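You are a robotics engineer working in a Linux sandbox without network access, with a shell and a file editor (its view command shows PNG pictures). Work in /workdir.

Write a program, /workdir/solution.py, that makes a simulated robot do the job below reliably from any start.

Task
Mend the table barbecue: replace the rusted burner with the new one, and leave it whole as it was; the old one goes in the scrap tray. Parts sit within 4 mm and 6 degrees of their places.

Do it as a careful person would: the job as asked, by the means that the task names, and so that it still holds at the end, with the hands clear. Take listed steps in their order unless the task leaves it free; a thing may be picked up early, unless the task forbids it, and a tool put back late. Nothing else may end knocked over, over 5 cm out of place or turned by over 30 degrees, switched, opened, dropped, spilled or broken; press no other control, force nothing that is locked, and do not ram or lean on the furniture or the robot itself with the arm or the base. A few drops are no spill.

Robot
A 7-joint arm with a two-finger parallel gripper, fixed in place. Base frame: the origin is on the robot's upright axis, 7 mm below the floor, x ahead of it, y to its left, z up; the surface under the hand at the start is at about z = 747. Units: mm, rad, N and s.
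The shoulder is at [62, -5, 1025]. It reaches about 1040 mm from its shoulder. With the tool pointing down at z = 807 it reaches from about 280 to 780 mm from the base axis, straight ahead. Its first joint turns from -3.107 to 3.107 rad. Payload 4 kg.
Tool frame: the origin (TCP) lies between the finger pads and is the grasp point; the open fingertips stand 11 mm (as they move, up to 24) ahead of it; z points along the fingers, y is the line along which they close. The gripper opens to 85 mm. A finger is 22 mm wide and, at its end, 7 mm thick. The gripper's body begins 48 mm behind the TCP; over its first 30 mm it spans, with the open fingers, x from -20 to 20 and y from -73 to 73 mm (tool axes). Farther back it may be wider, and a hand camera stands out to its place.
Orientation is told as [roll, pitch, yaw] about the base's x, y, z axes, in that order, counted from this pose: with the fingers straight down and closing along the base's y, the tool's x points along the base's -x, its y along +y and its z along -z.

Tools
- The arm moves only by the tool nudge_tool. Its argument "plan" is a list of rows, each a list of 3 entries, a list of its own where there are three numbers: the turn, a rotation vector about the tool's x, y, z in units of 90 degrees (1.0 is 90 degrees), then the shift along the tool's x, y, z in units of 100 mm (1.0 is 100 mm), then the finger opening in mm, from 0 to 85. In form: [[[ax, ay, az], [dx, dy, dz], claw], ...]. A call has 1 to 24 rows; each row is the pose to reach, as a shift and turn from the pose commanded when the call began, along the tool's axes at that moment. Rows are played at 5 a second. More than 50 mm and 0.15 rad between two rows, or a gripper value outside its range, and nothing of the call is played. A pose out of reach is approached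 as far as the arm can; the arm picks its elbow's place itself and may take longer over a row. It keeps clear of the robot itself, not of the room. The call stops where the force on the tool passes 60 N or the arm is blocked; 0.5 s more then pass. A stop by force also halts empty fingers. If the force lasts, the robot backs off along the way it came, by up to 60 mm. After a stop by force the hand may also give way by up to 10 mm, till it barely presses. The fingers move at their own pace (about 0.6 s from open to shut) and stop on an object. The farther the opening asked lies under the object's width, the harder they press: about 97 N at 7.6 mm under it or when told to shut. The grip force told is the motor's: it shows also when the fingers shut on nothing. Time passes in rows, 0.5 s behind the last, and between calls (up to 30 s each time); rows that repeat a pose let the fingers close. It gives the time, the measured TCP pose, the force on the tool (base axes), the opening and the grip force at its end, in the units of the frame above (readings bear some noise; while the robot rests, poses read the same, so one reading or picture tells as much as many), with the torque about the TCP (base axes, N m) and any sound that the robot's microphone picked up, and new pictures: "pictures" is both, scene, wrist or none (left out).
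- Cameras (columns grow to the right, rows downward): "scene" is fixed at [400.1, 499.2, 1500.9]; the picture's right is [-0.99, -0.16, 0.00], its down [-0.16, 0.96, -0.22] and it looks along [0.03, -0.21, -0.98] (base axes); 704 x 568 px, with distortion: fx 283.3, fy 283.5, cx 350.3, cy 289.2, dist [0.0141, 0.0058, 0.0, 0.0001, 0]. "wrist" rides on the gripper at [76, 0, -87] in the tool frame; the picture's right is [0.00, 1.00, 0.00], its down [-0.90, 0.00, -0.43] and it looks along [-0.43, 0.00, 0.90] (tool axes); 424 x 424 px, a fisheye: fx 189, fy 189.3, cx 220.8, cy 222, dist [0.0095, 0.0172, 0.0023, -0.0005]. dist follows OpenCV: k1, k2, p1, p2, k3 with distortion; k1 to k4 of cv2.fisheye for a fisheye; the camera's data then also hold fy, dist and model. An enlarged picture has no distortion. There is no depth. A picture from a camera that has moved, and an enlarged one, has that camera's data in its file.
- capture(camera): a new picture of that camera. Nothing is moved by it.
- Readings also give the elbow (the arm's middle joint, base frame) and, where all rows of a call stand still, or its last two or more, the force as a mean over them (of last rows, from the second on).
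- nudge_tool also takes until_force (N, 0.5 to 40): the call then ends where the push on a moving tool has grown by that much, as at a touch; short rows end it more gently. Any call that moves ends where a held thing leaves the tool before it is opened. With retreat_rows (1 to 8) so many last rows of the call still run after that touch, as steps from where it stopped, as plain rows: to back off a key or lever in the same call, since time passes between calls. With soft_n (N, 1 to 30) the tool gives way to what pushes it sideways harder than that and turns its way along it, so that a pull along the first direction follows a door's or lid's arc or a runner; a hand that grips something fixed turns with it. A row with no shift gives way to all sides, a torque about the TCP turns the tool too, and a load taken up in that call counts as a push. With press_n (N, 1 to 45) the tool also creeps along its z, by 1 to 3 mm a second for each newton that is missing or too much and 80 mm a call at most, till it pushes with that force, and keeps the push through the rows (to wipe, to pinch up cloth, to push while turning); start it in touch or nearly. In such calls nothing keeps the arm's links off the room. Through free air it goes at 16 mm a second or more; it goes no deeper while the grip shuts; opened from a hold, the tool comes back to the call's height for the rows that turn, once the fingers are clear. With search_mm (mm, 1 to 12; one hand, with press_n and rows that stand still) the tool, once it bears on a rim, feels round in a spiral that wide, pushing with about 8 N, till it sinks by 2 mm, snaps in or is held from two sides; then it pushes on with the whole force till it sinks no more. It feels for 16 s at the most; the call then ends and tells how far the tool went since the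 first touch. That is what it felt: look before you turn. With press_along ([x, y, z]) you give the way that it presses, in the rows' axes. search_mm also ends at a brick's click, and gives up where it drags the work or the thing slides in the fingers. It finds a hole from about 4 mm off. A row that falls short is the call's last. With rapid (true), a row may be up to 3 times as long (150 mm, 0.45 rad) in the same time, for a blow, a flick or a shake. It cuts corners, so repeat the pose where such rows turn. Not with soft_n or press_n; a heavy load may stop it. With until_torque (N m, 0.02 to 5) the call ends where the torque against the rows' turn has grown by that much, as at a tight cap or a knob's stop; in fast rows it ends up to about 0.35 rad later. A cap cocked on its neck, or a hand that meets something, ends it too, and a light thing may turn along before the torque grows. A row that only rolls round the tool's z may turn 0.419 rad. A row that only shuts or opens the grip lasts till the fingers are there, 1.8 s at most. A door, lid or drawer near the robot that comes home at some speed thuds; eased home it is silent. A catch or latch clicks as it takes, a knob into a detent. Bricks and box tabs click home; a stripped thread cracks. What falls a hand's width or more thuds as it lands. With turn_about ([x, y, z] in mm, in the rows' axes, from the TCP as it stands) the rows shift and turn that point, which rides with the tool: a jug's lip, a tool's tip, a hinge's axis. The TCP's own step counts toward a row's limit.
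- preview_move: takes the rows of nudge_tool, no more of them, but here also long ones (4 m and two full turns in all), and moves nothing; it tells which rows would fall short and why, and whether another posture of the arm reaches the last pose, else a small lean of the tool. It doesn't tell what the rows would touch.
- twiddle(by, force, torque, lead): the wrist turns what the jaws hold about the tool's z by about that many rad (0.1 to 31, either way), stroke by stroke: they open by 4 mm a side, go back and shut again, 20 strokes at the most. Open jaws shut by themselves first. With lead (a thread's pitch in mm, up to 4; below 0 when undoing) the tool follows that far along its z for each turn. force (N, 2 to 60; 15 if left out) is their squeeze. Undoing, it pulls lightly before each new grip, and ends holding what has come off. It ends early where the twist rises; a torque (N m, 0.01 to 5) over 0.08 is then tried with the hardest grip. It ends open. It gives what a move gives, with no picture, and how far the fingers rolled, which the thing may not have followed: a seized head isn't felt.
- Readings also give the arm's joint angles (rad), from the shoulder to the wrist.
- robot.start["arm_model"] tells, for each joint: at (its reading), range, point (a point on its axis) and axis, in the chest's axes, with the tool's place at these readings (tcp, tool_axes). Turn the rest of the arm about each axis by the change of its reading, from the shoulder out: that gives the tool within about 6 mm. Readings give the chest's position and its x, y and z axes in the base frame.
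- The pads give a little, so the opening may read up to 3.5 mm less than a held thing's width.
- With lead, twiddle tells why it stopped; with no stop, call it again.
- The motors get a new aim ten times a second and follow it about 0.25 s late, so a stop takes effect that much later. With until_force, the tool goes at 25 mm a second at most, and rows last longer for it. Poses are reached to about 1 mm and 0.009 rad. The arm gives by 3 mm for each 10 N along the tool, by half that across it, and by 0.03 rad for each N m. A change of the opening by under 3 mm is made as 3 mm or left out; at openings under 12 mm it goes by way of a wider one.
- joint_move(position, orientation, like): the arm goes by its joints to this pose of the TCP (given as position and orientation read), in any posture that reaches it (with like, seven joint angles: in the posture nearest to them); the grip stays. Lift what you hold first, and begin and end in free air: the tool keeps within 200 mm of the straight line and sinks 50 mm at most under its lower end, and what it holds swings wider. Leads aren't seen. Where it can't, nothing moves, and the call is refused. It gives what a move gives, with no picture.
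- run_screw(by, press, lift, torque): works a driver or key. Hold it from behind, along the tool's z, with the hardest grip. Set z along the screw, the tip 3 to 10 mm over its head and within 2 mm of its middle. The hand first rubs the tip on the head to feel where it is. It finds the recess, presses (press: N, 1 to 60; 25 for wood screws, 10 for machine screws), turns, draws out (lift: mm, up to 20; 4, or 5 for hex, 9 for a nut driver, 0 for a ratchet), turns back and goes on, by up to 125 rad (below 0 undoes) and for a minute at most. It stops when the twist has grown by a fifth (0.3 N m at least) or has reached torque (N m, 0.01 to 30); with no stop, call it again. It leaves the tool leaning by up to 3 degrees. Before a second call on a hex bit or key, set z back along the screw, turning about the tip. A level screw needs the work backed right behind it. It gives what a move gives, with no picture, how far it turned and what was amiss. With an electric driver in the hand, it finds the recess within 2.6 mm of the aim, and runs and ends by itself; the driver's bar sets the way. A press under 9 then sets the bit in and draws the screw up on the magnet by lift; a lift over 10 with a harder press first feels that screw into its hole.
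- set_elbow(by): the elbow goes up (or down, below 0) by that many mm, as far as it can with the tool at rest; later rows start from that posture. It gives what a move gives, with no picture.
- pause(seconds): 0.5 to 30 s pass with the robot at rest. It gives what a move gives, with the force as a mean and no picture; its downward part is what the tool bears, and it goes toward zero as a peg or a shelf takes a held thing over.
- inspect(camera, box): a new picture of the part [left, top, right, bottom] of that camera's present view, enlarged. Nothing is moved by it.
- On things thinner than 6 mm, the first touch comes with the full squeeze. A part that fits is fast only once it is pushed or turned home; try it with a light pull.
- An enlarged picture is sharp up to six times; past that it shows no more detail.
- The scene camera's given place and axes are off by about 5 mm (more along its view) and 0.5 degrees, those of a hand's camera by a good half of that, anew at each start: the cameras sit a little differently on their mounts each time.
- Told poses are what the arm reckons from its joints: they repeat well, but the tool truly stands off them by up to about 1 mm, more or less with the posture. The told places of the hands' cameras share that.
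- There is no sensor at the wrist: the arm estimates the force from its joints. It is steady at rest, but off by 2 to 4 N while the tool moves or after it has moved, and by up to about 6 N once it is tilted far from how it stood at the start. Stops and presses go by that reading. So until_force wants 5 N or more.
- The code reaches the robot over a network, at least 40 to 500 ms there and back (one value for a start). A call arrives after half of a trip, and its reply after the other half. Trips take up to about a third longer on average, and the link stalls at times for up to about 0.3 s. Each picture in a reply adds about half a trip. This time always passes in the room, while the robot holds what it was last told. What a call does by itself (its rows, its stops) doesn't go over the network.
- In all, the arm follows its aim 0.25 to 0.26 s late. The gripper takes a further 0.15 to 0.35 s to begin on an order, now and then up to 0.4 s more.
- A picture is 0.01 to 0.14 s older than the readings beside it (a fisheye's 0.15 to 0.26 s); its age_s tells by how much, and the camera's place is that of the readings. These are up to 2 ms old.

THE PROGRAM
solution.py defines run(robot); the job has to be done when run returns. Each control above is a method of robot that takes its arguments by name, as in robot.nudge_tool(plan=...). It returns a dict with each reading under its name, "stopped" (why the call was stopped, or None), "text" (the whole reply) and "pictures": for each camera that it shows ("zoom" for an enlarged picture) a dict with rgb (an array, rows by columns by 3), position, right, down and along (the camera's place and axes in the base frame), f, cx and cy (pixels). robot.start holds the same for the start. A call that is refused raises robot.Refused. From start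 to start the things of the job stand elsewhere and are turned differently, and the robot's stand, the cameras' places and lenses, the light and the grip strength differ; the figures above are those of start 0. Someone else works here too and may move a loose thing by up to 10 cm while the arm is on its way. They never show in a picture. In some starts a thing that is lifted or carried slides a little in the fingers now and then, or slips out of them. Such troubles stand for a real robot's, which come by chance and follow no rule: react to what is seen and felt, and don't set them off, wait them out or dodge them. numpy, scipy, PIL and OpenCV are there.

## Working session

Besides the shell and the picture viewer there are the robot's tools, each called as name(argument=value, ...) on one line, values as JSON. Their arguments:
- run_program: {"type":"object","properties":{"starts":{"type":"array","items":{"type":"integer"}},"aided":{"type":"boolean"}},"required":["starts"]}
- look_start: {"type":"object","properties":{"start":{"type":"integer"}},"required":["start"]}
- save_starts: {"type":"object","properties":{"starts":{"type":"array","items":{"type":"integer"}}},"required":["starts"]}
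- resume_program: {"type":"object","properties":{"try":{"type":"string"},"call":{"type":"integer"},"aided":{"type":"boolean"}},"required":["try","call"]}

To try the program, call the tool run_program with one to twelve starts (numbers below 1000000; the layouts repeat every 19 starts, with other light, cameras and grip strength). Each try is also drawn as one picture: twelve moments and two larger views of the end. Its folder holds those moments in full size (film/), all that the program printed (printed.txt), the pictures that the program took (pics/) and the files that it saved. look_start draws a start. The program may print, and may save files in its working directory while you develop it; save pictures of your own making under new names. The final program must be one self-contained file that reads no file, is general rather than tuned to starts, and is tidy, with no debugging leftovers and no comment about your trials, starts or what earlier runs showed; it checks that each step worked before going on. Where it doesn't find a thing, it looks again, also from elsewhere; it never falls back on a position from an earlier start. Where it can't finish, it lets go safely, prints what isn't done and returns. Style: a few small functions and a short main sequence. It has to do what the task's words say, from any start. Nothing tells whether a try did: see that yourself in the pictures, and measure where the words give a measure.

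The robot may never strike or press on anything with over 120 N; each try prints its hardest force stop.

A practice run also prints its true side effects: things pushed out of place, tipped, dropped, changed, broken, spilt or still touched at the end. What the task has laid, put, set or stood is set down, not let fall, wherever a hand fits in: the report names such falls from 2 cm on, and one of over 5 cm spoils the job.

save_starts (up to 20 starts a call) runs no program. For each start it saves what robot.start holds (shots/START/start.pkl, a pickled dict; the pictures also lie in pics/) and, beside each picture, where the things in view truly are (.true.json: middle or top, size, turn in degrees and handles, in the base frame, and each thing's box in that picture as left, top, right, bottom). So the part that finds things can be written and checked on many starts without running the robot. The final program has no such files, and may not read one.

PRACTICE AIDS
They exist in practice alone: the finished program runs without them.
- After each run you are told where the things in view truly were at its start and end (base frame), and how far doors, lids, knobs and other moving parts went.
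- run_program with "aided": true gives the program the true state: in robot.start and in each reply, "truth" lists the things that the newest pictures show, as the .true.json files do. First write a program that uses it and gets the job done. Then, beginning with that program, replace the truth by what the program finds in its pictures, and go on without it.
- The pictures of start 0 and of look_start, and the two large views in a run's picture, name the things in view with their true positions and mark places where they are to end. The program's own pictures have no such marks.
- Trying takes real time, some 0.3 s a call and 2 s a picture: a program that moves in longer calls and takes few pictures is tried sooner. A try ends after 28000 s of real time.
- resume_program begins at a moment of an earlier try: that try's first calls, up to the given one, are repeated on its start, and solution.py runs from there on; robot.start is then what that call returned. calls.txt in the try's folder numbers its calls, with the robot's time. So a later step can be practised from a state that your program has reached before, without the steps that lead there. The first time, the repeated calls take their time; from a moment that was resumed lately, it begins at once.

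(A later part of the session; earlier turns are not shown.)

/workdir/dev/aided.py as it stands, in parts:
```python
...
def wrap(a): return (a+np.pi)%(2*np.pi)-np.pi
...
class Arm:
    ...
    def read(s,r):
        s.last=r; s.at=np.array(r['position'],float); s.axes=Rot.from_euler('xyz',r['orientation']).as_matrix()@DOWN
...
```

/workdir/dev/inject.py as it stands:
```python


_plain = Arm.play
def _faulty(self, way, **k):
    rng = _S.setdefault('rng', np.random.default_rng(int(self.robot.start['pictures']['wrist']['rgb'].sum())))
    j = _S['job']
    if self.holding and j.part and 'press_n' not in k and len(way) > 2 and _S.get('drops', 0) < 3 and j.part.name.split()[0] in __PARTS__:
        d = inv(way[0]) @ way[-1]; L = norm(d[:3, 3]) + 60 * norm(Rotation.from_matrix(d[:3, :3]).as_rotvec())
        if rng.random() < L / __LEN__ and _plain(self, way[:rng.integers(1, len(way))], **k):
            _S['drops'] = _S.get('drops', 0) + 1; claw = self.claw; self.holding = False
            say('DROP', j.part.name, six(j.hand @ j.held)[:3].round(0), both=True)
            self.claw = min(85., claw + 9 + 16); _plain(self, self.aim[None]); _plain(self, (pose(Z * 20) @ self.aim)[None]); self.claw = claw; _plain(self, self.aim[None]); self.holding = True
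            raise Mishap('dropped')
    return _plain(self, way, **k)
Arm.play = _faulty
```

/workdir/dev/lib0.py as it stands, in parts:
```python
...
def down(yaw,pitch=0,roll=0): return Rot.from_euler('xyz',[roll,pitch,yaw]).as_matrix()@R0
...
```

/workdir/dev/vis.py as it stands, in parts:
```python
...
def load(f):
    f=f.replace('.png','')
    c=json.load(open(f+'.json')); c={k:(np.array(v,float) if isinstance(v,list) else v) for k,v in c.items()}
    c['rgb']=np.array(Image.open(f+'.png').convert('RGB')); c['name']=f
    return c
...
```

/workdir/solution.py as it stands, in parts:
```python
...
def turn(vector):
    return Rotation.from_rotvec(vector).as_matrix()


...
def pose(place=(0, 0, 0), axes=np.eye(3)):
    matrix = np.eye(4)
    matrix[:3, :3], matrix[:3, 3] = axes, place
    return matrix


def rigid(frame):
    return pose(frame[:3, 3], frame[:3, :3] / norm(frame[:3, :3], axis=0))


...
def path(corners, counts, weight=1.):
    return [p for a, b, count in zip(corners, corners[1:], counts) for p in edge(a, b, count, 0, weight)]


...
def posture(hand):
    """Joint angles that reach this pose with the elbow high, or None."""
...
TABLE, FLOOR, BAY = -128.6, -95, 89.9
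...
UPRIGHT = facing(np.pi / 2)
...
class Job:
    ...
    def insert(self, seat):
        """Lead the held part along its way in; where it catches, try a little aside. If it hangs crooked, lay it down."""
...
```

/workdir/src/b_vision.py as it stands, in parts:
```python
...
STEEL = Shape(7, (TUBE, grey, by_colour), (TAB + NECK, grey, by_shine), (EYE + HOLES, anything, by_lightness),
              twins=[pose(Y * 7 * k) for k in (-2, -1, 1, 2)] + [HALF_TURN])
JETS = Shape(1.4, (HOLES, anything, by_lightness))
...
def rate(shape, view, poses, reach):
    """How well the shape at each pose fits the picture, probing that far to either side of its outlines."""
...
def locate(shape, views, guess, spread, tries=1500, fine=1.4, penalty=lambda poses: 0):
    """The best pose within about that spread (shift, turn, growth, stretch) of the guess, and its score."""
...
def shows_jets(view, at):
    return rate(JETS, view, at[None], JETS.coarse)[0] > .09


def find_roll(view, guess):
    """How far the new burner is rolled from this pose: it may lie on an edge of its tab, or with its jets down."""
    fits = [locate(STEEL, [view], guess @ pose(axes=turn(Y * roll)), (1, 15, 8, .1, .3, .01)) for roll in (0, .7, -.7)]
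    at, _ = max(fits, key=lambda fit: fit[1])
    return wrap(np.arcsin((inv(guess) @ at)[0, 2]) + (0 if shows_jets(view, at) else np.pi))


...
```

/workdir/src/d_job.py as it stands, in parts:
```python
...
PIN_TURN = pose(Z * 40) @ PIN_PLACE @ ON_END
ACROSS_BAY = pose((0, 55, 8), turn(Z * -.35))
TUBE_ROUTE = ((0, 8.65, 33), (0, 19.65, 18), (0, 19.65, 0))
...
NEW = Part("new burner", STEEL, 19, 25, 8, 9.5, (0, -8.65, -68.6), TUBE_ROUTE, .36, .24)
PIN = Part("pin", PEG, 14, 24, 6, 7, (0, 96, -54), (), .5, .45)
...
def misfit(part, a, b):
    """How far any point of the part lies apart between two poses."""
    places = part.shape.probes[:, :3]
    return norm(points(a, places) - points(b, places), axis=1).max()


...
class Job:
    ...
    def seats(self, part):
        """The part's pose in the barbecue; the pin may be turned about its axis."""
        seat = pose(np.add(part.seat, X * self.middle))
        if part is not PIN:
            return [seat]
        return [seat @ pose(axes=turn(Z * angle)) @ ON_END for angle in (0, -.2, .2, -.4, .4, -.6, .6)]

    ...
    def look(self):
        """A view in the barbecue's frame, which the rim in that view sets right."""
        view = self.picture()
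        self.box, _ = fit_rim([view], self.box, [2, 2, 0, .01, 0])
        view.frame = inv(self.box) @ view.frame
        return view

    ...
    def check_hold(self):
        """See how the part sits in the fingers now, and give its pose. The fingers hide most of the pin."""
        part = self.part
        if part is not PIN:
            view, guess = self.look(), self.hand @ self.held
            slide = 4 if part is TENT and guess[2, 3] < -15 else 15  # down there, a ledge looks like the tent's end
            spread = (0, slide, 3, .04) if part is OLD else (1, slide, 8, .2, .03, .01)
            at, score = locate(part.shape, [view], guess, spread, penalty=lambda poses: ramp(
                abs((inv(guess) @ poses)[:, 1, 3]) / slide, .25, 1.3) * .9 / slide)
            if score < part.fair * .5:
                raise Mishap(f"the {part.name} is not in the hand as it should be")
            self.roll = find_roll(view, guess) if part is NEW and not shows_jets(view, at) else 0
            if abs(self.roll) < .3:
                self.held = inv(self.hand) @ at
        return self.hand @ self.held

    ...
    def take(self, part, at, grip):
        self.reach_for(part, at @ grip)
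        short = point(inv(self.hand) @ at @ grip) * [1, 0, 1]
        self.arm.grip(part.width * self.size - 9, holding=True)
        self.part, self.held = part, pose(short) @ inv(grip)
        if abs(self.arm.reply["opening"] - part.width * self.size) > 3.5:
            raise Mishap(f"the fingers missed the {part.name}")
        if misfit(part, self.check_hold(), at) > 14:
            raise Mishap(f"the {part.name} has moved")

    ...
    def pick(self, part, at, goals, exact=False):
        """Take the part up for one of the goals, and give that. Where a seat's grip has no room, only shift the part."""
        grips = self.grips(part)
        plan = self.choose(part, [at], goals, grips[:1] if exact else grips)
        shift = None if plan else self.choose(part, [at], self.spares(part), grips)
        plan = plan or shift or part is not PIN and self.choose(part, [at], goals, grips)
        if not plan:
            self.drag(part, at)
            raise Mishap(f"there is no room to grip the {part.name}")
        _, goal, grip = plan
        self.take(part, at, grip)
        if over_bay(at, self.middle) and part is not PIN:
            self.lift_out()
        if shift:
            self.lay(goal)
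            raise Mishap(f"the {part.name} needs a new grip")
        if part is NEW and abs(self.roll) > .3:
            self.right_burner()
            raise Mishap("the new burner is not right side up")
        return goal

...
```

```bash
cd /workdir && cat src/b_vision.py; cat dev/build.py
```

```text
# ---------------------------------------------------------------- pictures

class View:
    """One picture with its camera. What the hand covers counts as unseen."""

    def __init__(self, picture, white=None, mount=np.eye(4), opening=None, hand=None):
        self.picture, self.opening, self.hand = picture, opening, hand
        axes = np.column_stack([picture[k] for k in ("right", "down", "along")])
        self.frame = pose(picture["position"], axes) @ mount
        self.rgb = np.float32(picture["rgb"])
        if white is not None:
            self.rgb *= np.float32(np.mean(white) / white)
        self.cache = {}

    def pixels(self, x, y, z):
        """Column and row of points given in the camera's axes."""
        lens = self.picture
        k = [np.float32(k) for k in lens.get("dist", (0, 0))]
        off = np.hypot(x, y) + 1e-6
        bend = np.arctan2(off, z)
        if lens.get("model") != "fisheye":
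            bend = np.tan(np.minimum(bend, 1.2))
        gain = bend * (1 + bend ** 2 * (k[0] + k[1] * bend ** 2)) / off
        return (np.float32(lens["cx"] + lens["f"] * gain * x),
                np.float32(lens["cy"] + lens.get("fy", lens["f"]) * gain * y))

    def project(self, points):
        return self.pixels(*((points - point(self.frame)) @ self.frame[:3, :3]).T)

    def sample(self, image, places):
        columns, rows = np.int32(self.project(places)).clip(0, min(image.shape[:2]) - 1)
        return image[rows, columns].mean(0)

    def mask(self):
        rows, columns = np.indices(self.rgb.shape[:2])
        if self.opening is None:
            return np.ones(rows.shape)
        aside = abs(columns - self.picture["cx"])
        fingers = (rows > 234 + self.opening / 7 + ramp(aside - self.opening * .7, 25, 150) * 90)
        between = (aside < self.opening * .66) & (rows < 328)
        return (np.hypot(rows - 212, columns - 212) < 206) & (between | ~fingers)

    def layers(self, likeness, blur):
        """Per pixel: how well it fits a part's colour, its lightness, its warmth, and whether it is seen."""
        if (likeness, blur) not in self.cache:
            red, green, blue = np.moveaxis(np.log(cv2.GaussianBlur(self.rgb, (0, 0), .6) + 6), 2, 0)
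            light = (red + green + blue) / 3
            stack = np.float32(np.dstack([likeness(light, red - green, green - blue), light, red - blue]))
            self.cache[likeness, blur] = np.float32(np.dstack([cv2.GaussianBlur(stack, (0, 0), blur), self.mask()]))
        return self.cache[likeness, blur]


def anything(light, red, yellow):
    return np.ones_like(light)


def grey(light, red, yellow):
    return ramp(abs(red + yellow - .05), .38, .15)


def reddish(light, red, yellow):
    return (np.exp(red) - 1 - (1 - np.exp(-yellow)) * 1.1) * np.exp(light - (red - yellow) / 3 - 4.2) * 3


def rusty(light, red, yellow):
    return ramp(red, .22, .45)


def blue(light, red, yellow):
    return ramp(red + yellow, 0, -.35)


def golden(light, red, yellow):
    return np.maximum(yellow - red, 0) * np.exp(light - 4.6) * 2


def striped(light, red, yellow):
    detail = abs(light - cv2.GaussianBlur(light, (0, 0), 3))
    return ramp(cv2.GaussianBlur(detail, (0, 0), 4), .11, .2)


def by_colour(inner, outer):
    return inner[..., 0] - outer[..., 0]


def by_step(inner, outer):
    return np.tanh(inner[..., 0] - outer[..., 0])


def by_ridge(inner, outer):
    return np.tanh(np.minimum(inner[..., 0], 1.5) - abs(outer[..., 0]))


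def by_lightness(inner, outer):
    return np.tanh((inner[..., 1] - outer[..., 1]) * 1.5) * inner[..., 0]


def by_shine(inner, outer):
    step = inner - outer
    return np.tanh(np.maximum(step[..., 1] * 1.5, step[..., 1] * .3) + step[..., 0]) * inner[..., 0]


def by_change(inner, outer):
    step = inner - outer
    return np.tanh(np.hypot(step[..., 1] * 2, step[..., 2] * 3)) * inner[..., 0]


# ---------------------------------------------------------------- outlines

class Shape:
    """Outlines, each as (probes, likeness, contrast), and the offsets at which they look much the same.

    A probe is place (3), direction (3), radius and weight.
    """

    def __init__(self, coarse, *outlines, twins=(np.eye(4),)):
        self.coarse, self.twins = coarse, np.array(twins)
        self.outlines = [(np.float32(probes), likeness, contrast) for probes, likeness, contrast in outlines]
        self.probes = np.vstack([probes for probes, _, _ in self.outlines])


def edge(start, end, count, radius=0., weight=1.):
    """Probes along an edge that has the part on its left, or along one side of a rod."""
    start, end = np.array(start, float), np.array(end, float)
    return [[*(start + (end - start) * (i + .5) / count), *((end - start) / norm(end - start)), radius, weight]
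            for i in range(count)]


def rod(start, end, count, radius, weight=1.):
    return edge(start, end, count, radius, weight) + edge(end, start, count, radius, weight)


def path(corners, counts, weight=1.):
    return [p for a, b, count in zip(corners, corners[1:], counts) for p in edge(a, b, count, 0, weight)]


def rectangle(x, y, z, across, along):
    return path([(x, -y, z), (x, y, z), (-x, y, z), (-x, -y, z), (x, -y, z)], [along, across] * 2)


def band(probes, radius):
    return [[*p[:3], *np.multiply(p[3:6], side), radius, p[7]] for side in (1, -1) for p in probes]


HALF_TURN = pose(axes=turn(Z * np.pi))
PAD_EDGES = [p for a, b in ((43.4, 49.1), (-49.1, -43.4)) for p in edge((11, a, 6), (11, a, -26.5), 10)
             + edge((11, b, -26.5), (11, b, 6), 10) + edge((11, a, -26.5), (11, b, -26.5), 4)]
BARS = ([p for x in np.linspace(-83.5, 83.5, 8) for p in rod((x, -130, 0), (x, 130, 0), 8, 2.5)]
        + [p for y in (-91, 91) for p in rod((-83.5, y, -4.5), (83.5, y, -4.5), 7, 2.3, 2)])
EAVES = edge((28.4, -102, 11), (28.4, 102, 11), 24) + edge((-28.4, 102, 11), (-28.4, -102, 11), 24)
GABLES = (path([(18, 121.5, 15), (0, 121.5, 22), (-18, 121.5, 15)], [7, 7])
          + path([(-18, -121.5, 15), (0, -121.5, 22), (18, -121.5, 15)], [7, 7]))
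SMOOTH = ([p for x in (-17, -9, 9, 17) for p in edge((x, -110, 17), (x, 110, 17), 10, 0, -.7)]
          + [p for y in range(-108, 109, 12) for p in edge((-20, y, 18), (20, y, 18), 2, 0, -.7)])
TUBE = rod((0, -117, 0), (0, 62, 0), 18, 9.2) + edge((-6, -119, 0), (6, -119, 0), 3)
TAB = path([(8, 64, 2), (13.05, 76, 2), (13.05, 117.1, 2), (-13.05, 117.1, 2), (-13.05, 76, 2), (-8, 64, 2)],
           [4, 6, 6, 6, 4])
NECK = path([(-7.5, 64, 2), (-3, 70, 3), (3, 70, 3), (7.5, 64, 2)], [2, 3, 2])
EYE = band([[0, 104.65, 2, np.cos(a), np.sin(a), 0, 0, -2] for a in np.arange(4) * np.pi / 4], 3.25)
HOLES = band([[x, y, 8, 1, 0, 0, 0, -.5] for x in (-5.2, 5.2) for y in np.linspace(-52.3, 53.2, 16)], 1.2)
HEAD = rod((0, -12, 0), (0, 12, 0), 5, 7) + edge((-5, -13, 0), (5, -13, 0), 3) + edge((5, 13, 0), (-5, 13, 0), 3)
SHANK = rod((0, -30, 0), (0, -16, 0), 4, 2.3)

PADS = Shape(2.5, (PAD_EDGES, anything, by_lightness))
FIREBOX = Shape(30, (rectangle(179, 134, 0, 8, 6), striped, by_colour))
RIM = Shape(5, (band(rectangle(180.75, 135.4, 0, 44, 34), 1.5), reddish, by_ridge))
GRID = Shape(5, (BARS, grey, by_lightness), twins=[pose(X * 23.86 * k) for k in (-2, -1, 1, 2)])
ROOF = Shape(6, (EAVES + SMOOTH, grey, by_change), (GABLES, grey, by_shine))
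RUST = Shape(8, (TUBE + TAB, rusty, by_colour))
STEEL = Shape(7, (TUBE, grey, by_colour), (TAB + NECK, grey, by_shine), (EYE + HOLES, anything, by_lightness),
              twins=[pose(Y * 7 * k) for k in (-2, -1, 1, 2)] + [HALF_TURN])
JETS = Shape(1.4, (HOLES, anything, by_lightness))
PEG = Shape(6, (HEAD, golden, by_step), (SHANK, grey, by_shine), twins=[HALF_TURN])
BOWL = Shape(14, (rectangle(56, 146, 35, 8, 16), blue, by_colour))


def probes_seen(probes, view, poses):
    """For each pose, the probes' places in the camera's axes, and the way out of the part across the line of sight."""
    placed = np.float32(inv(view.frame) @ poses)
    x, y, z = places = np.moveaxis(placed[:, :3, :3] @ probes[:, :3].T + placed[:, :3, 3:], 1, 0)
    a, b, c = np.moveaxis(placed[:, :3, :3] @ probes[:, 3:6].T, 1, 0)
    out = np.array([y * c - z * b, z * a - x * c, x * b - y * a])
    return places, out * norm(placed[:, :3, :1], axis=1) / (norm(out, axis=0) + 1e-6)


def rate(shape, view, poses, reach):
    """How well the shape at each pose fits the picture, probing that far to either side of its outlines."""
    total = 0
    for probes, likeness, contrast in shape.outlines:
        places, out = probes_seen(probes, view, poses)
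        radius, weight = probes[:, 6], probes[:, 7]
        layers = view.layers(likeness, round(.4 + reach * .2, 1))
        inner, outer = (cv2.remap(layers, *view.pixels(*(places + out * np.float32(d))), cv2.INTER_LINEAR)
                        for d in (np.where(radius > 0, np.maximum(radius - reach, 0), -reach), radius + reach))
        total += (contrast(inner, outer) * np.minimum(inner[..., 3], outer[..., 3])) @ weight
    return total / abs(shape.probes[:, 7]).sum()


def unit_steps(shape, views, at, spread, reach):
    """Offsets within the spread, each of which moves the outline in the pictures by about that reach."""
    nudged = at @ offsets(np.vstack([np.zeros(8), np.diag(spread) / 100]))
    moves = np.hstack([((places[:, 1:] - places[:, :1]) * out[:, :1]).sum(0) * 100 / reach
                       for places, out in (probes_seen(shape.probes, view, nudged) for view in views)])
    return np.linalg.cholesky(inv(moves @ moves.T / moves.shape[1] + 4 * np.eye(8))).T * spread


def polish(score, best, steps):
    """Climb to the top of the score by sampling ever closer around the best samples."""
    cover = np.eye(8)
    for _ in range(12):
        samples = RANDOM.multivariate_normal(np.zeros(8), cover, 150)
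        elite = samples[np.argsort(-score(best @ offsets(samples @ steps)))[:25]]
        cover = .4 * cover + .6 * elite.T @ elite / len(elite)
        best = best @ offsets(elite.mean(0, keepdims=True) @ steps)[0]
    return best


def locate(shape, views, guess, spread, tries=1500, fine=1.4, penalty=lambda poses: 0):
    """The best pose within about that spread (shift, turn, growth, stretch) of the guess, and its score."""
    spread = np.r_[spread, np.zeros(8 - len(spread))]

    def score(poses, reach=fine):
        sideways, lengthways, _, height = (inv(guess) @ poses)[:, 2].T
        doubt = norm(np.c_[height, lengthways, sideways] / (spread[2:5] + .01), axis=1) ** 2
        return np.concatenate([np.mean([rate(shape, view, some, reach) for view in views], 0) - penalty(some)
                               for some in np.array_split(poses, len(poses) // 2000 + 1)]) - .025 * doubt

    poses = guess @ offsets(RANDOM.uniform(-1, 1, (tries, 8)) * spread * RANDOM.choice([.1, .3, 1, 1], (tries, 8)))
    poses = poses[np.argsort(-score(poses, shape.coarse))[:int(tries ** .5 / 4) + 8]]
    for reach in np.geomspace(shape.coarse, fine, 5)[[0, 0, 1, 1, 2, 3, 3, 4, 4, 4]]:
        draws = RANDOM.standard_t(2, (60, 8)) * (RANDOM.random((60, 8)) < .5) * np.linspace(0, 1.5, 60)[:, None]
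        near = np.array([at @ offsets(draws.clip(-6, 6) @ unit_steps(shape, views, at, spread, reach)) for at in poses])
        near[:, 1:1 + len(shape.twins)] = poses[:, None] @ shape.twins
        scores = score(near.reshape(-1, 4, 4), reach).reshape(-1, 60)
        keep = np.argsort(-scores.max(1))[:max(10, len(poses) * 9 // 10)]
        poses = near[keep, scores.argmax(1)[keep]]
    poses = np.array([polish(score, at, unit_steps(shape, views, at, spread, fine * .7)) for at in [guess, *poses[:2]]])
    return poses[score(poses).argmax()], score(poses).max()


def shows_jets(view, at):
    return rate(JETS, view, at[None], JETS.coarse)[0] > .09


def find_roll(view, guess):
    """How far the new burner is rolled from this pose: it may lie on an edge of its tab, or with its jets down."""
    fits = [locate(STEEL, [view], guess @ pose(axes=turn(Y * roll)), (1, 15, 8, .1, .3, .01)) for roll in (0, .7, -.7)]
    at, _ = max(fits, key=lambda fit: fit[1])
    return wrap(np.arcsin((inv(guess) @ at)[0, 2]) + (0 if shows_jets(view, at) else np.pi))


def rim_marks(view, box, reach):
    """Points of the rim, where the middle of its red band shows near each, and the way across the band."""
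    places, ways = RIM.probes[:len(RIM.probes) // 2, :3], RIM.probes[:len(RIM.probes) // 2, 3:6]
    at = np.array(view.project(points(box, places)))
    along = np.array(view.project(points(box, places + ways))) - at
    along /= norm(along, axis=0)
    across = np.array([-along[1], along[0]])
    steps = np.arange(-reach, reach + .1, .25)
    lines = at[..., None] + across[..., None] * steps
    cuts = np.mean([cv2.remap(view.layers(reddish, .6), *np.float32(lines + along[..., None] * i), cv2.INTER_CUBIC)
                    for i in range(-2, 3)], 0)
    red, top = cuts[..., 0], cuts[..., 0].max(1)
    inside = (np.cross(ways, Z) * (point(inv(box) @ view.frame) - places)).sum(1) < 0
    good = inside & (cuts[..., 3].min(1) > .95) & (top > .4) & (red[:, [0, -1]].max(1) < .35 * top)
    weights = np.maximum(red - .6 * top[:, None], 1e-9)
    return places[good], (at + across * (weights @ steps) / weights.sum(1))[:, good], across[:, good]


def fit_rim(views, box, doubt, tilt=1e-6):
    """The barbecue's pose, and the camera's turn about the fingers, that fit the rim in all views."""
    doubt = np.r_[np.maximum(doubt, 1e-6), [tilt] * 3]
    pivot = pose((0, 18, 98))

    def changed(x):
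        box_row, turn_row = np.insert((x * doubt)[:5], [3, 3, 5], 0), (x * doubt)[5:]
        return box @ offsets(box_row[None])[0], pivot @ pose(axes=turn(turn_row)) @ inv(pivot)

    def as_seen(view, x):
        moved, turned = changed(x)
        return view.frame @ inv(view.frame @ turned) @ moved

    def misses(x):
        return np.concatenate([x * .5] + [((view.project(points(as_seen(view, x), places)) - at) * across).sum(0)
                                          for view, (places, at, across) in zip(views, marks)])

    x = np.zeros(8)
    for reach in 7, 5:
        marks = [rim_marks(view, as_seen(view, x), reach) for view in views]
        x = least_squares(lambda y: misses(y - 9), x + 9, loss="soft_l1", f_scale=.4, diff_step=.002).x - 9
    return changed(x)


def find_mount(views):
    """The camera's shift from its told place, from where the open fingers show."""
    riding = [View(view.picture, mount=inv(view.frame) @ inv(view.hand) @ view.frame) for view in views]
    fingers, _ = locate(PADS, riding, np.eye(4), [10, 10, 12], 3000, .8)
    return pose(-point(fingers) @ riding[0].frame[:3, :3])

import sys,pickle,numpy as np
s=''.join(open(f'/workdir/src/{f}.py').read() for f in ('a_base','b_vision','c_arm','d_job'))
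if len(sys.argv)>1:
    GT=[(G@np.diag([1.0017]*3+[1])).round(5).tolist() for G in pickle.load(open('/workdir/dev/gt.pkl','rb')).values()]
    s+=open('/workdir/dev/wrap.py').read().replace('__GT__',repr(GT))
if len(sys.argv)>2: s+=open('/workdir/dev/inject.py').read().replace('__LEN__',sys.argv[2]).replace('__PARTS__',repr(sys.argv[3]))
open('/workdir/solution.py','w').write(s); compile(s,'s','exec'); print(len(s.split('\n')),'lines')
```

```bash
cd /workdir && cat dev/exp.py && cat dev/wrap.py && ls dev && cat /tmp/body.py; ls runs | tail -5
```

```text
# exp.py RUN PIC PART body.py : dev build whose run() restores the job at that picture and runs the body
import sys,pickle,numpy as np,subprocess,textwrap
run,pic,part,body=sys.argv[1:5]
subprocess.run(['python3','/workdir/dev/build.py','dev'])
R=pickle.load(open(f'/workdir/runs/{run}/rec.pkl','rb')); r=[x for x in R if x['kind']=='pic'][int(pic)]
L=lambda a: 'None' if a is None else f'np.array({np.round(a,6).tolist()})'
where={}; n=-1
for x in R:
    n+=x['kind']=='pic'
    if n>int(pic): break
    if x['kind']=='locate': where[x['shape']]=x['at']
s=f'''
def show(j, tag=''):
    j.picture()
    say(tag, six(inv(_S['G']) @ j.arm.at @ inv(pose(axes=UPRIGHT))), *[f"{{n.split()[-1]}}{{t[0].round(1)}}{{t[1]:.0f}}/{{t[2]}}" for n in SHOW for t in _truth(n)], both=True)
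SHOW = ['burner', 'burner pin']
def _run(robot):
    j = job = _S['job'] = Job(robot); _S['G'] = {L(r['G'])}; j.box, j.white, j.mount = {L(r['box'])}, {L(r['white'])}, {L(r['mount'])}
    j.where = {{p: j.seats(p)[0] for p in (GRATE, TENT, OLD, NEW, PIN)}}; j.tray = {L(where.get('BOWL'))} if {'BOWL' in where} else j.tray
    j.part, j.held = {part}, {L(r['held'])}
    j.arm.claw = j.part.width * j.size - 9 if j.part else float(min(85, robot.start['opening'])); j.arm.holding = bool(j.part)
'''+textwrap.indent(open(body).read(),'    ')
open('/workdir/solution.py','a').write(s)


# ======== dev wrapper
import pickle, time, traceback
np.set_printoptions(linewidth=200, suppress=True, precision=1)
_GT = __GT__
_LOG = open('log.txt', 'w'); _REC = []; _S = dict(job=None, truth=None, G=None, step='')
def say(*a, both=False):
    t = _S['job'].arm.reply['t'] if _S['job'] else 0
    print(f'{t:6.1f}', *a, file=_LOG, flush=True)
    if both: print(f'{t:.0f}', *a)
def six(A):
    A = rigid(A); return np.r_[A[:3, 3], np.degrees(Rotation.from_matrix(A[:3, :3]).as_rotvec())].round(1)
_NAMES = {id(v): k for k, v in list(globals().items()) if isinstance(v, Shape)}
_TRUE = {'GRID': ('wire grate', (0, 0, -4.2)), 'ROOF': ('flame tent', (0, 0, 11)), 'RUST': ('rusted burner', (0, 0, 0)), 'STEEL': ('burner', (0, 0, 0)),
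         'PEG': ('burner pin', (0, -9, 0)), 'KNOB': ('burner pin', (0, -9, 0)), 'BOWL': ('scrap tray', (0, 0, 17.5))}
def _truth(name):
    G = _S['G']; out = []
    for t in _S['truth'] or []:
        if t['name'] == name and G is not None:
            c = point(inv(G), *t['centre'])
            if norm(c - [-90, -9 * (name == 'burner'), {'wire grate': -15.6, 'flame tent': -35}.get(name, -68)]) > 6 and not (name == 'burner pin' and norm(c - [-90, 96, -63]) < 6):
                out.append((c, round(float(np.degrees(wrap(np.radians(t['yaw']) - np.arctan2(G[1, 0], G[0, 0])))), 1), t['tilt']))
    return out
_locate = locate
def locate(shape, views, guess, spread, tries=1500, fine=1.4, penalty=lambda poses: 0):
    t0 = time.process_time(); at, q = _locate(shape, views, guess, spread, tries, fine, penalty); n = _NAMES[id(shape)]; x = ''
    if n in _TRUE:
        ts = _truth(_TRUE[n][0]); c = point(at, *_TRUE[n][1])
        if ts: t = min(ts, key=lambda t: norm(t[0] - c)); x = f'ERR {(c - t[0]).round(1)} true yaw {t[1]} tilt {t[2]}'
    _REC.append(dict(kind='locate', shape=n, views=[getattr(v, 'index', None) for v in views], frames=[v.frame for v in views], guess=guess, spread=spread, at=at, score=q, step=_S['step'], true=_truth(_TRUE[n][0]) if n in _TRUE else None))
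    say('   ', n, [getattr(v, 'index', None) for v in views], tries, f'{q:.2f}', six(at), x, f'{time.process_time() - t0:.1f}s')
    return at, q
_picture = Job.picture
def picture(self):
    r = self.robot.capture(camera='wrist'); c = r['pictures']['wrist']; _S['truth'] = r.get('truth')
    v = View(c, self.white, self.mount, self.arm.reply['opening'], self.arm.at); v.index = sum(x['kind'] == 'pic' for x in _REC)
    _REC.append(dict(kind='pic', tag=_S['step'], truth=r.get('truth'), hand=self.arm.at, opening=v.opening, white=self.white, mount=self.mount, box=self.box, G=_S['G'], held=self.held if self.part else None, cam={k: c[k] for k in c if k != 'rgb'}, png=cv2.imencode('.png', c['rgb'])[1]))
    return v
Job.picture = picture
def _traced(cls, name, show):
    f = getattr(cls, name)
    def g(self, *a, **k):
        try: r = f(self, *a, **k)
        except Mishap:
            if name == 'play': show(self, None, *a, **k)
            raise
        show(self, r, *a, **k); return r
    setattr(cls, name, g)
def _play(self, r, way=None, **k):
    j = _S['job']; l = self.reply; R = rigid(j.box)[:3, :3]; st = l['stopped'] or ''
    extra = [x for x in l['text'].split('\n') if x.split(':')[0] not in ('t', 'position', 'orientation', 'contact_force', 'moment', 'opening', 'grip_force', 'joint angles', 'elbow', 'chest position', 'chest axes', 'mean force', "joints allow a turn about the tool's z of") and 'changed by as much' not in x and x.strip()]
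    say('  >', six(j.hand @ inv(pose(axes=UPRIGHT))), 'F', (R.T @ l['contact_force']).round(0), 'M', (R.T @ l['moment']).round(1), 'o', l['opening'], f"g{l['grip_force']:.0f}" if l['grip_force'] > 3 else '', 'STOP' if st else '', *[f'{a}={b}' for a, b in k.items() if a in ('until_force', 'press_n')], ' '.join(extra)[:150],
        ('SHORT ' + str(l['joint angles'])) if way is not None and not st and distance(way[-1], self.at) > 4 and 'press_n' not in k else '')
    if st and 'changed by as much' not in st: say('STOP', st[:60], both='left the tool' not in st)
_traced(Arm, 'play', _play)
_traced(Arm, 'swing', lambda s, r, g: (_play(s, r), say('  swing', np.round(s.reply['joint angles'], 2).tolist(), 'like', posture(g).round(2).tolist())))
def _cal(j, r, views):
    if _S['G'] is not None: say('CAL', six(inv(_S['G']) @ j.box), f"{100 * (j.size / norm(_S['G'][:3, 0]) - 1):.2f}%", 'mount', six(j.mount))
_traced(Job, 'calibrate', _cal)
_traced(Job, 'release', lambda j, r: say('released'))
_attempt = Job.attempt
def attempt(self, step, *a):
    _S['job'] = self; _S['step'] = name = step.__name__ + (' ' + a[0].name if a else ''); n = [0]
    if self.robot.start.get('truth') and _S['G'] is None:
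        c = np.mean([t['centre'] for t in self.robot.start['truth'] if t['name'] == 'wire grate'], 0); _S['G'] = min((np.array(g) for g in _GT), key=lambda g: norm(g[:2, 3] - c[:2]))
        say('gt off', (point(inv(_S['G']), *c) - [0, 0, -15.6]).round(1))
    def traced(*a):
        n[0] += 1; say('STEP', name, n[0])
        try: return step(*a)
        except Mishap as m: say('MISHAP', name, ':', m, both=str(m) != 'dropped' and _S.get('last') != str(m)); _S['last'] = str(m); raise
    r = _attempt(self, traced, *a)
    if n[0] > (2 if name.startswith(('fit', 'scrap')) else 1): say(name, 'x', n[0], both=True)
    return r
Job.attempt = attempt
_run = run
def run(robot):
    try:
        _run(robot)
        j = _S['job']
        if _S['G'] is not None:
            j.arm.move(within_reach(rigid(j.box @ pose((160, -30, 170), UPRIGHT)))); j.picture()
            say('END', *[f"{n.split()[-1]}{t[0].round(0).astype(int)}{t[1]:.0f}/{t[2]}" for n in ('wire grate', 'flame tent', 'burner', 'burner pin', 'rusted burner', 'scrap tray') for t in _truth(n)], both=True)
    finally: pickle.dump(_REC, open('rec.pkl', 'wb'))
P.py
Q.py
_e.py
aided.py
aided2.py
aided3.py
bias.py
build.py
cal.pkl
ed.py
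ev.py
exp.py
gt.pkl
gt.py
head.py
inject.py
ins.py
lay.py
lg.sh
lib0.py
lib1.py
m1.py
m2.py
meas.py
mont.py
outl.py
pin.py
pz.py
q10.json
rec.py
sc.py
slides.py
slips.py
t.py
t10.py
t2.py
t3.py
t4.py
t5.py
t6.py
t7.py
t8.py
t9.py
vis.py
wrap.py
j.where[NEW] = pose((270, 0, TABLE + 9.5), turn(Z * np.pi))
SHOW[:] = ['burner']
j.attempt(j.fit, NEW)
047_start116
047_start117
048_start112
049_start112
050_start112
```

```bash
cd /workdir && python3 dev/build.py && cp solution.py /tmp/sol.py && cat > /tmp/r.py <<'E'
import sys; sys.path.insert(0,'/tmp')
from sol import *
import pickle
GT=pickle.load(open('/workdir/dev/gt.pkl','rb'))
for y,yaw,lean in [(55,-.35,1.1),(70,-.42,1.1),(70,-.45,1.1),(65,-.5,1.1),(70,-.42,1.2),(70,.42,1.1)]:
    bad=[]
    for k,G in GT.items():
        place=pose((BAY,y,8),turn(Z*yaw))
        for s in (1,-1):
            goal=place@pose(axes=turn(X*lean))@pose(axes=turn(Z*s*np.pi/2))
            hand=goal@pose(Z*16,UPRIGHT)
            if any(posture(rigid(G@hand@pose(Z*d))) is None for d in (0,-20)): bad.append((k,s))
    print(y,yaw,lean,bad)
E
python3 /tmp/r.py; grep -n "" runs/050_start112/log.txt | sed -n 1,45p | cut -c1-220
```

```text
1089 lines
55 -0.35 1.1 [(10, 1), (10, -1), (14, 1), (14, -1), (17, 1), (17, -1)]
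70 -0.42 1.1 []
70 -0.45 1.1 []
65 -0.5 1.1 []
70 -0.42 1.2 [(10, 1), (10, -1), (17, 1), (17, -1)]
70 0.42 1.1 [(6, 1), (6, -1), (7, 1), (7, -1), (10, 1), (10, -1), (12, 1), (12, -1), (14, 1), (14, -1), (17, 1), (17, -1), (18, 1), (18, -1)]
1: 321.3 STEP fit new burner 1
2: 323.1   > [ 261.7    2.   130.1    0.2    0.6 -179.7] F [-2. -1. -0.] M [ 0.3 -0.2 -0.4] o 25.6    
3: 333.5   > [339.8 -64.8 130.4   0.1   0.2  -0.2] F [-2. -1.  1.] M [ 0.3 -0.1 -0.3] o 25.6    
4: 333.5   swing [-0.69, 0.33, -0.01, 1.63, -0.0, 1.18, 0.58] like [-0.67, 0.33, -0.0, 1.63, -0.0, 1.18, 0.57]
5: 335.4   > [340.5 -63.5  61.4  -0.2  -0.2  -0.2] F [-1. -1.  2.] M [ 0.3 -0.1 -0.3] o 25.6    
6: 337.1   > [340.5 -63.7  61.7  -0.2  -0.2   0.3] F [-1. -2.  1.] M [ 0.4 -0.1 -0.3] o 84.8    
7: 339.3   > [269.6 -64.6  61.7  -0.2  -0.4   0.3] F [-1. -0. -0.] M [ 0.  -0.1 -0.2] o 84.8    
8: 339.3     STEEL [0, 1] 3000 0.28 [ 296.5    0.6 -119.6   -0.1   -0.7  178.8] ERR [ 1.5  0.8 -0.3] true yaw -1.3 tilt 139 0.5s
9: 339.3     STEEL [0, 1] 20000 0.28 [ 296.5    0.9 -119.4   -0.    -0.2  178.8] ERR [ 1.5  1.1 -0. ] true yaw -1.3 tilt 139 0.7s
10: 339.3     STEEL [0, 1] 30000 0.28 [ 296.5    0.9 -119.4   -0.    -0.2  178.8] ERR [ 1.5  1.  -0.1] true yaw -1.3 tilt 139 1.0s
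11: 339.3     STEEL [0, 1] 20000 0.28 [ 296.3   -1.1 -120.4   -0.1   -2.9  178.6] ERR [ 1.4 -1.  -1. ] true yaw -1.3 tilt 139 0.7s
12: 339.3     STEEL [0, 1] 1500 0.28 [ 296.5    1.1 -119.1    0.     0.   178.9] ERR [1.5 1.3 0.2] true yaw -1.3 tilt 139 0.2s
13: 344.4   > [269.6 -63.8 130.1  -0.1  -0.2   0.4] F [-2. -1.  1.] M [ 0.2 -0.2 -0.1] o 84.8    
14: 354.3   > [296.6   0.7 129.9  -0.3   0.4 179.2] F [-0. -1.  2.] M [ 0.3 -0.1 -0.1] o 84.8    
15: 354.3   swing [-0.5, 0.41, 0.02, 1.51, -0.01, 1.22, -2.73] like [-0.52, 0.41, 0.0, 1.51, -0.0, 1.22, -2.74]
16: 356.2   > [296.    1.8  61.8   0.4  -0.4 178.7] F [-3. -2.  1.] M [ 0.4 -0.3 -0.2] o 85.2    
17: 357.7   > [295.9   1.6  62.    0.4  -0.4 178.7] F [-2. -2.  0.] M [ 0.3 -0.2 -0.2] o 25.6    
18: 364.3   > [296.9   1.2 -85.6   0.4  -0.4 178.7] F [-2. -1. -0.] M [ 0.1 -0.3 -0.2] o 25.6   until_force=10  
19: 366.2   > [ 296.5    1.8 -103.    -0.2    0.2  178.7] F [-2. -1.  1.] M [ 0.3 -0.2 -0.2] o 25.6   until_force=6  
20: 367.5   > [ 296.4    1.7 -102.9   -0.2    0.2  178.7] F [-3. -1.  4.] M [-0.1 -0.2 -0.2] o 19.6 g77   
21: 367.5     STEEL [2] 1500 0.27 [ 297.5   -3.  -122.7   -0.4  -10.1  178.2] ERR [ 1.5 -2.9 -3.3] true yaw -1.3 tilt 139 0.2s
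22: 367.5     STEEL [2] 1500 0.26 [ 297.2   -2.1 -125.8  -12.8   -4.4  178.1] ERR [ 1.2 -2.1 -6.5] true yaw -1.3 tilt 139 0.1s
23: 367.5     STEEL [2] 1500 0.30 [ 297.2   -0.2 -125.2  -55.     0.6  169.9] ERR [ 1.3 -0.2 -5.9] true yaw -1.3 tilt 139 0.1s
24: 367.5     STEEL [2] 1500 0.34 [ 296.2    2.4 -121.2   66.5    3.3  164.5] ERR [ 0.3  2.4 -1.8] true yaw -1.3 tilt 139 0.1s
25: 373.9   > [206.3  24.5  45.6  26.1   9.4 -78.1] F [-2.  1. -2.] M [ 0.  -0.3 -0.4] o 19.6 g76   
26: 380.3   > [ 81.4  56.8  45.   39.8 -50.7  57.2] F [-2.  1. -1.] M [-0.1 -0.3 -0.6] o 19.6 g77   
27: 381.1   > [ 76.4  57.3  45.3  38.4 -54.9  62.1] F [-3.  1. -2.] M [-0.2 -0.1 -0.6] o 19.6 g77   
28: 381.1     STEEL [3] 1500 0.13 [ 78.   69.5  38.2  36.5 -55.9  60.7] ERR [-3.8  0.4  0.9] true yaw 65.7 tilt 72 0.2s
29: 381.1     STEEL [3] 1500 0.13 [114.7  57.1  36.9  38.6 -55.7  63.8] ERR [ 32.9 -12.   -0.4] true yaw 65.7 tilt 72 0.1s
30: 381.1     STEEL [3] 1500 0.16 [ 80.4  67.   39.5  15.9 -20.4  68.9] ERR [-1.4 -2.1  2.2] true yaw 65.7 tilt 72 0.1s
31: 381.1     STEEL [3] 1500 0.17 [ 80.3  69.7  38.8  58.6 -86.9  48.4] ERR [-1.5  0.6  1.5] true yaw 65.7 tilt 72 0.1s
32: 384.9   > [ 86.1  41.   25.9  38.3 -54.8  62.6] F [-3. -0. -1.] M [-0.2 -0.2 -0.6] o 19.6 g77  until_force=8  
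33: 386.4   > [ 85.4  41.8  24.5  38.8 -54.4  62.1] F [-3. -1.  0.] M [ 0.1 -0.1 -0.7] o 19.6 g77 STOP until_force=5  
34: 387.2   > [ 86.   41.5  25.3  38.5 -54.5  62.3] F [-2. -1.  1.] M [ 0.2  0.  -0.6] o 19.6 g76   
35: 388.5   > [ 85.6  41.4  24.   38.  -54.6  62.6] F [-4. -1. -1.] M [-0.1 -0.4 -0.8] o 25.6    
36: 390.1   > [ 81.8  33.2  29.9  38.  -54.4  62.2] F [-2.  0.  0.] M [-0.1 -0.1 -0.7] o 25.2   out of reach, approached as far as the arm can: row 3 (row 3: joint 4, 6 at its end (1 is at the shoulder); short by 7.0 mm 
37: 390.1 released
38: 391.2   > [ 78.4  29.6  32.3  38.1 -54.5  62.3] F [-2.  1. -0.] M [-0.  -0.1 -0.6] o 25.2   out of reach, approached as far as the arm can: row 2 (row 2: joint 4, 6 at its end (1 is at the shoulder); short by 6.0 mm 
39: 391.2 MISHAP fit new burner : the new burner is not right side up
40: 392.9 STEP fit new burner 2
41: 394.7   > [ 78.9  29.4 129.9  38.1 -54.5  62.3] F [-2.  1.  1.] M [-0.2 -0.2 -0.6] o 25.2    
42: 401.1   > [155.8  -6.9 130.1   0.    0.1  -0.1] F [-2. -1. -1.] M [ 0.2 -0.2 -0.3] o 25.2    
43: 401.1   swing [-0.22, 0.31, -0.01, 1.65, 0.0, 1.18, 0.11] like [-0.21, 0.31, 0.0, 1.65, -0.0, 1.17, 0.11]
44: 402.8   > [157.   -6.6  95.2  -0.1   0.1   0. ] F [-0. -0.  1.] M [0.1 0.  0.1] o 25.2    
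45: 404.3   > [156.1  -7.   95.1  -0.    0.1   0. ] F [ 0. -1.  1.] M [ 0.1  0.  -0. ] o 85.2    
```

```bash
cd /workdir && cat > /tmp/e.py <<'E'
import sys; sys.path.insert(0,'/workdir/dev'); from ed import *
sub(D,'ACROSS_BAY = pose((0, 55, 8), turn(Z * -.35))','ACROSS_BAY = pose((0, 68, 8), turn(Z * -.44))',
'''            self.roll = find_roll(view, guess) if part is NEW and not shows_jets(view, at) else 0
            if abs(self.roll) < .3:
                self.held = inv(self.hand) @ at
''','''            self.held = inv(self.hand) @ at
''',
'''        if part is not PIN:
            view, guess = self.look()''','''        if part is not PIN and not self.roll:
            view, guess = self.look()''',
'''        if misfit(part, self.check_hold(), at) > 14:''','''        self.roll = find_roll(self.look(), self.hand @ self.held) if part is NEW else 0
        if misfit(part, self.check_hold(), at) > 14:''',
'''        if part is NEW and abs(self.roll) > .3:
''','''        if self.roll:
''')
s=open(B).read(); i=s.index('def shows_jets'); j=s.index('def rim_marks')
s=s[:i]+'''def find_roll(view, guess):
    """How far the new burner is rolled from this pose, if it lies on an edge of its tab or with its jets down."""
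    fits = [locate(STEEL, [view], guess @ pose(axes=turn(Y * roll)), (1, 15, 8, .2, spread, .01))
            for roll, spread in ((0, .03), (.7, .3), (-.7, .3))]
    jets = [rate(JETS, view, at[None], JETS.coarse)[0] > .09 for at, _ in fits]
    best = np.argmax([score for _, score in fits])
    roll = wrap(np.arcsin((inv(guess) @ fits[best][0])[0, 2]) + (0 if jets[best] else np.pi))
    return 0 if jets[0] or abs(roll) < .3 else roll


'''+s[j:]
open(B,'w').write(s)
E
python3 /tmp/e.py; python3 dev/exp.py 047_start112 25 None /tmp/body.py; cat dev/rec.py; grep -n "STEEL" runs/047_start116/log.txt | cut -c1-160
```

```text
1171 lines
import pickle,numpy as np,cv2,sys
from PIL import Image,ImageDraw
def load(run):
    R=pickle.load(open(f'/workdir/runs/{run}/rec.pkl','rb'))
    for r in R:
        if 'png' in r: r['cam']={k:(np.array(v,float) if isinstance(v,list) else v) for k,v in r['cam'].items()}; r['cam']['rgb']=cv2.imdecode(r['png'],1)
    return R
def mont(ims,labels,cols=5,k=.9,out='/workdir/pics/a.png'):
    ims=[Image.fromarray(np.uint8(np.clip(i,0,255))) for i in ims]; ims=[i.resize((int(i.width*k),int(i.height*k)),Image.LANCZOS).convert('RGB') for i in ims]
    w=max(i.width for i in ims);h=max(i.height for i in ims); W=Image.new('RGB',(w*cols,h*((len(ims)+cols-1)//cols)))
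    for j,(im,f) in enumerate(zip(ims,labels)):
        ImageDraw.Draw(im).text((2,2),str(f),fill=(255,255,0)); W.paste(im,(w*(j%cols),h*(j//cols)))
    W.save(out)
if __name__=='__main__':
    ims=[];L=[]
    for run in sys.argv[1].split(','):
        R=load(run)
        for i,r in enumerate(R):
            if 'png' in r and any(r['tag']==t or t==str(i) or (t[-1]=='*' and r['tag'].startswith(t[:-1])) for t in sys.argv[2].split(',')): ims.append(r['cam']['rgb']); L.append(f"{run} {i} {r['tag']}")
    mont(ims,L,int(sys.argv[3]) if len(sys.argv)>3 else 5,float(sys.argv[4]) if len(sys.argv)>4 else .9)
124: 222.8     STEEL [22, 23] 3000 0.51 [ 239.6   43.4 -119.    -0.    -0.2  178.4] ERR [-0.2 -1.  -0.1] true yaw 178.9 tilt 0 0.4s
125: 222.8     STEEL [22, 23] 1500 0.51 [ 239.6   43.4 -119.1    0.     0.   178.5] ERR [-0.2 -1.  -0.2] true yaw 178.9 tilt 0 0.2s
134: 247.9     STEEL [24] 1500 0.61 [ 239.7   44.5 -119.5    0.2    0.   178.8] ERR [-0.1  0.2 -0.6] true yaw 178.9 tilt 0 0.2s
151: 277.5     STEEL [25, 26] 3000 0.52 [ 267.6   -1.2 -118.3    0.2   -1.6  179.2] ERR [-0.9 -0.8  0.6] true yaw 179.9 tilt 0 0.4s
152: 277.5     STEEL [25, 26] 1500 0.51 [ 267.6   -1.  -119.1    0.     0.   179.3] ERR [-0.9 -0.7 -0.2] true yaw 179.9 tilt 0 0.2s
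161: 303.0     STEEL [27] 1500 0.60 [ 267.7   -0.1 -119.2   -0.4   -0.3  179.4] ERR [-0.7  0.3 -0.3] true yaw 179.9 tilt 0 0.2s
164: 311.9     STEEL [28] 1500 0.57 [89.7  0.2 26.8  0.1  0.1 -0. ] ERR [-0.1  0.1 -0.8] true yaw -0.1 tilt 0 0.2s
166: 315.4     STEEL [29] 1500 0.55 [ 89.8   0.6 -35.8   0.   -0.    0.3] ERR [-0.6  1.3 -0.3] true yaw -0.1 tilt 0 0.2s
171: 322.6     STEEL [30] 1500 0.51 [ 89.9  -8.7 -68.4  -0.   -0.1   0. ] ERR [-0.   1.1  0.2] true yaw -0.1 tilt 0 0.2s
181: 334.0     STEEL [31, 32] 3000 0.39 [ 90.2  -9.5 -68.   -0.4  -0.1  -0.4] ERR [0.2 0.2 0.6] true yaw -0.1 tilt 0 0.4s
```

resume_program(try="047_start112", call=152, aided=true)

```text
start 112: the program ran to its end; ended at 872 s after 245 calls; force stops 0; side effects: none; picture: runs/051_start112/film.png
truly, at the start (base frame, mm): burner middle [493.0, 159.0, 794.0], turned -96.0 degrees; burner middle [511.0, -163.0, 743.0], turned 91.0 degrees; flame tent middle [502.0, 158.0, 828.0], turned -96.0 degrees; flame tent middle [484.0, -22.0, 828.0], turned -96.0 degrees; wire grate middle [502.0, 158.0, 848.0], turned -96.0 degrees; wire grate middle [484.0, -22.0, 848.0], turned -96.0 degrees; scrap top [499.0, -340.0, 737.0], turned -97.0 degrees; table barbecue middle [487.0, 69.0, 798.0], turned -96.0 degrees; second barbecue dial middle [325.0, -6.0, 795.0], turned to 0.0 degrees (shut 0.0, open 90.0); first barbecue dial middle [343.0, 174.0, 795.0], turned to 0.0 degrees (shut 0.0, open 90.0)
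truly, at the end (base frame, mm): burner middle [493.0, 153.0, 794.0], turned -95.0 degrees; burner middle [555.0, -25.0, 871.0], turned 152.0 degrees; flame tent middle [502.0, 152.0, 828.0], turned -96.0 degrees; flame tent middle [503.0, 159.0, 879.0], turned -64.0 degrees; wire grate middle [502.0, 153.0, 848.0], turned -96.0 degrees; wire grate middle [502.0, 153.0, 861.0], turned -96.0 degrees; burner pin middle [420.0, 394.0, 741.0], turned 82.0 degrees; rusted burner middle [500.0, -339.0, 747.0], turned -97.0 degrees; scrap top [499.0, -340.0, 737.0], turned -97.0 degrees; second barbecue dial middle [325.0, -13.0, 795.0], turned to 0.0 degrees (shut 0.0, open 90.0); table barbecue middle [487.0, 62.0, 798.0], turned -96.0 degrees; first barbecue dial middle [343.0, 167.0, 795.0], turned to 0.0 degrees (shut 0.0, open 90.0); scrap tray middle [499.0, -340.0, 751.0], turned -97.0 degrees
truly, parts that move: second barbecue dial turns from 0 (shut) to 90 (open) degrees: 0 at the start, 0 to 0 on the way, 0 at the end; first barbecue dial turns from 0 (shut) to 90 (open) degrees: 0 at the start, 0 to 0 on the way, 0 at the end
388 MISHAP fit new burner : the new burner is not right side up
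444 MISHAP fit new burner : something is in the way to the new burner
544 MISHAP fit new burner : the fingers missed the new burner
613 MISHAP fit new burner : something is in the way to the new burner
652 MISHAP fit new burner : the fingers missed the new burner
868 fit new burner x 12
872 END grate[-85   1  -2]-0/0 tent[-84   1 -35]-0/0 tent[-91   1  15]32/0 burner[-84  -8 -69]1/0 burner[86 70  8]-112/179 pin[-314 -104 -121]178/90 burner[ 401   47 -115]-1/0 tray[ 402   46 -111]-1/0
```

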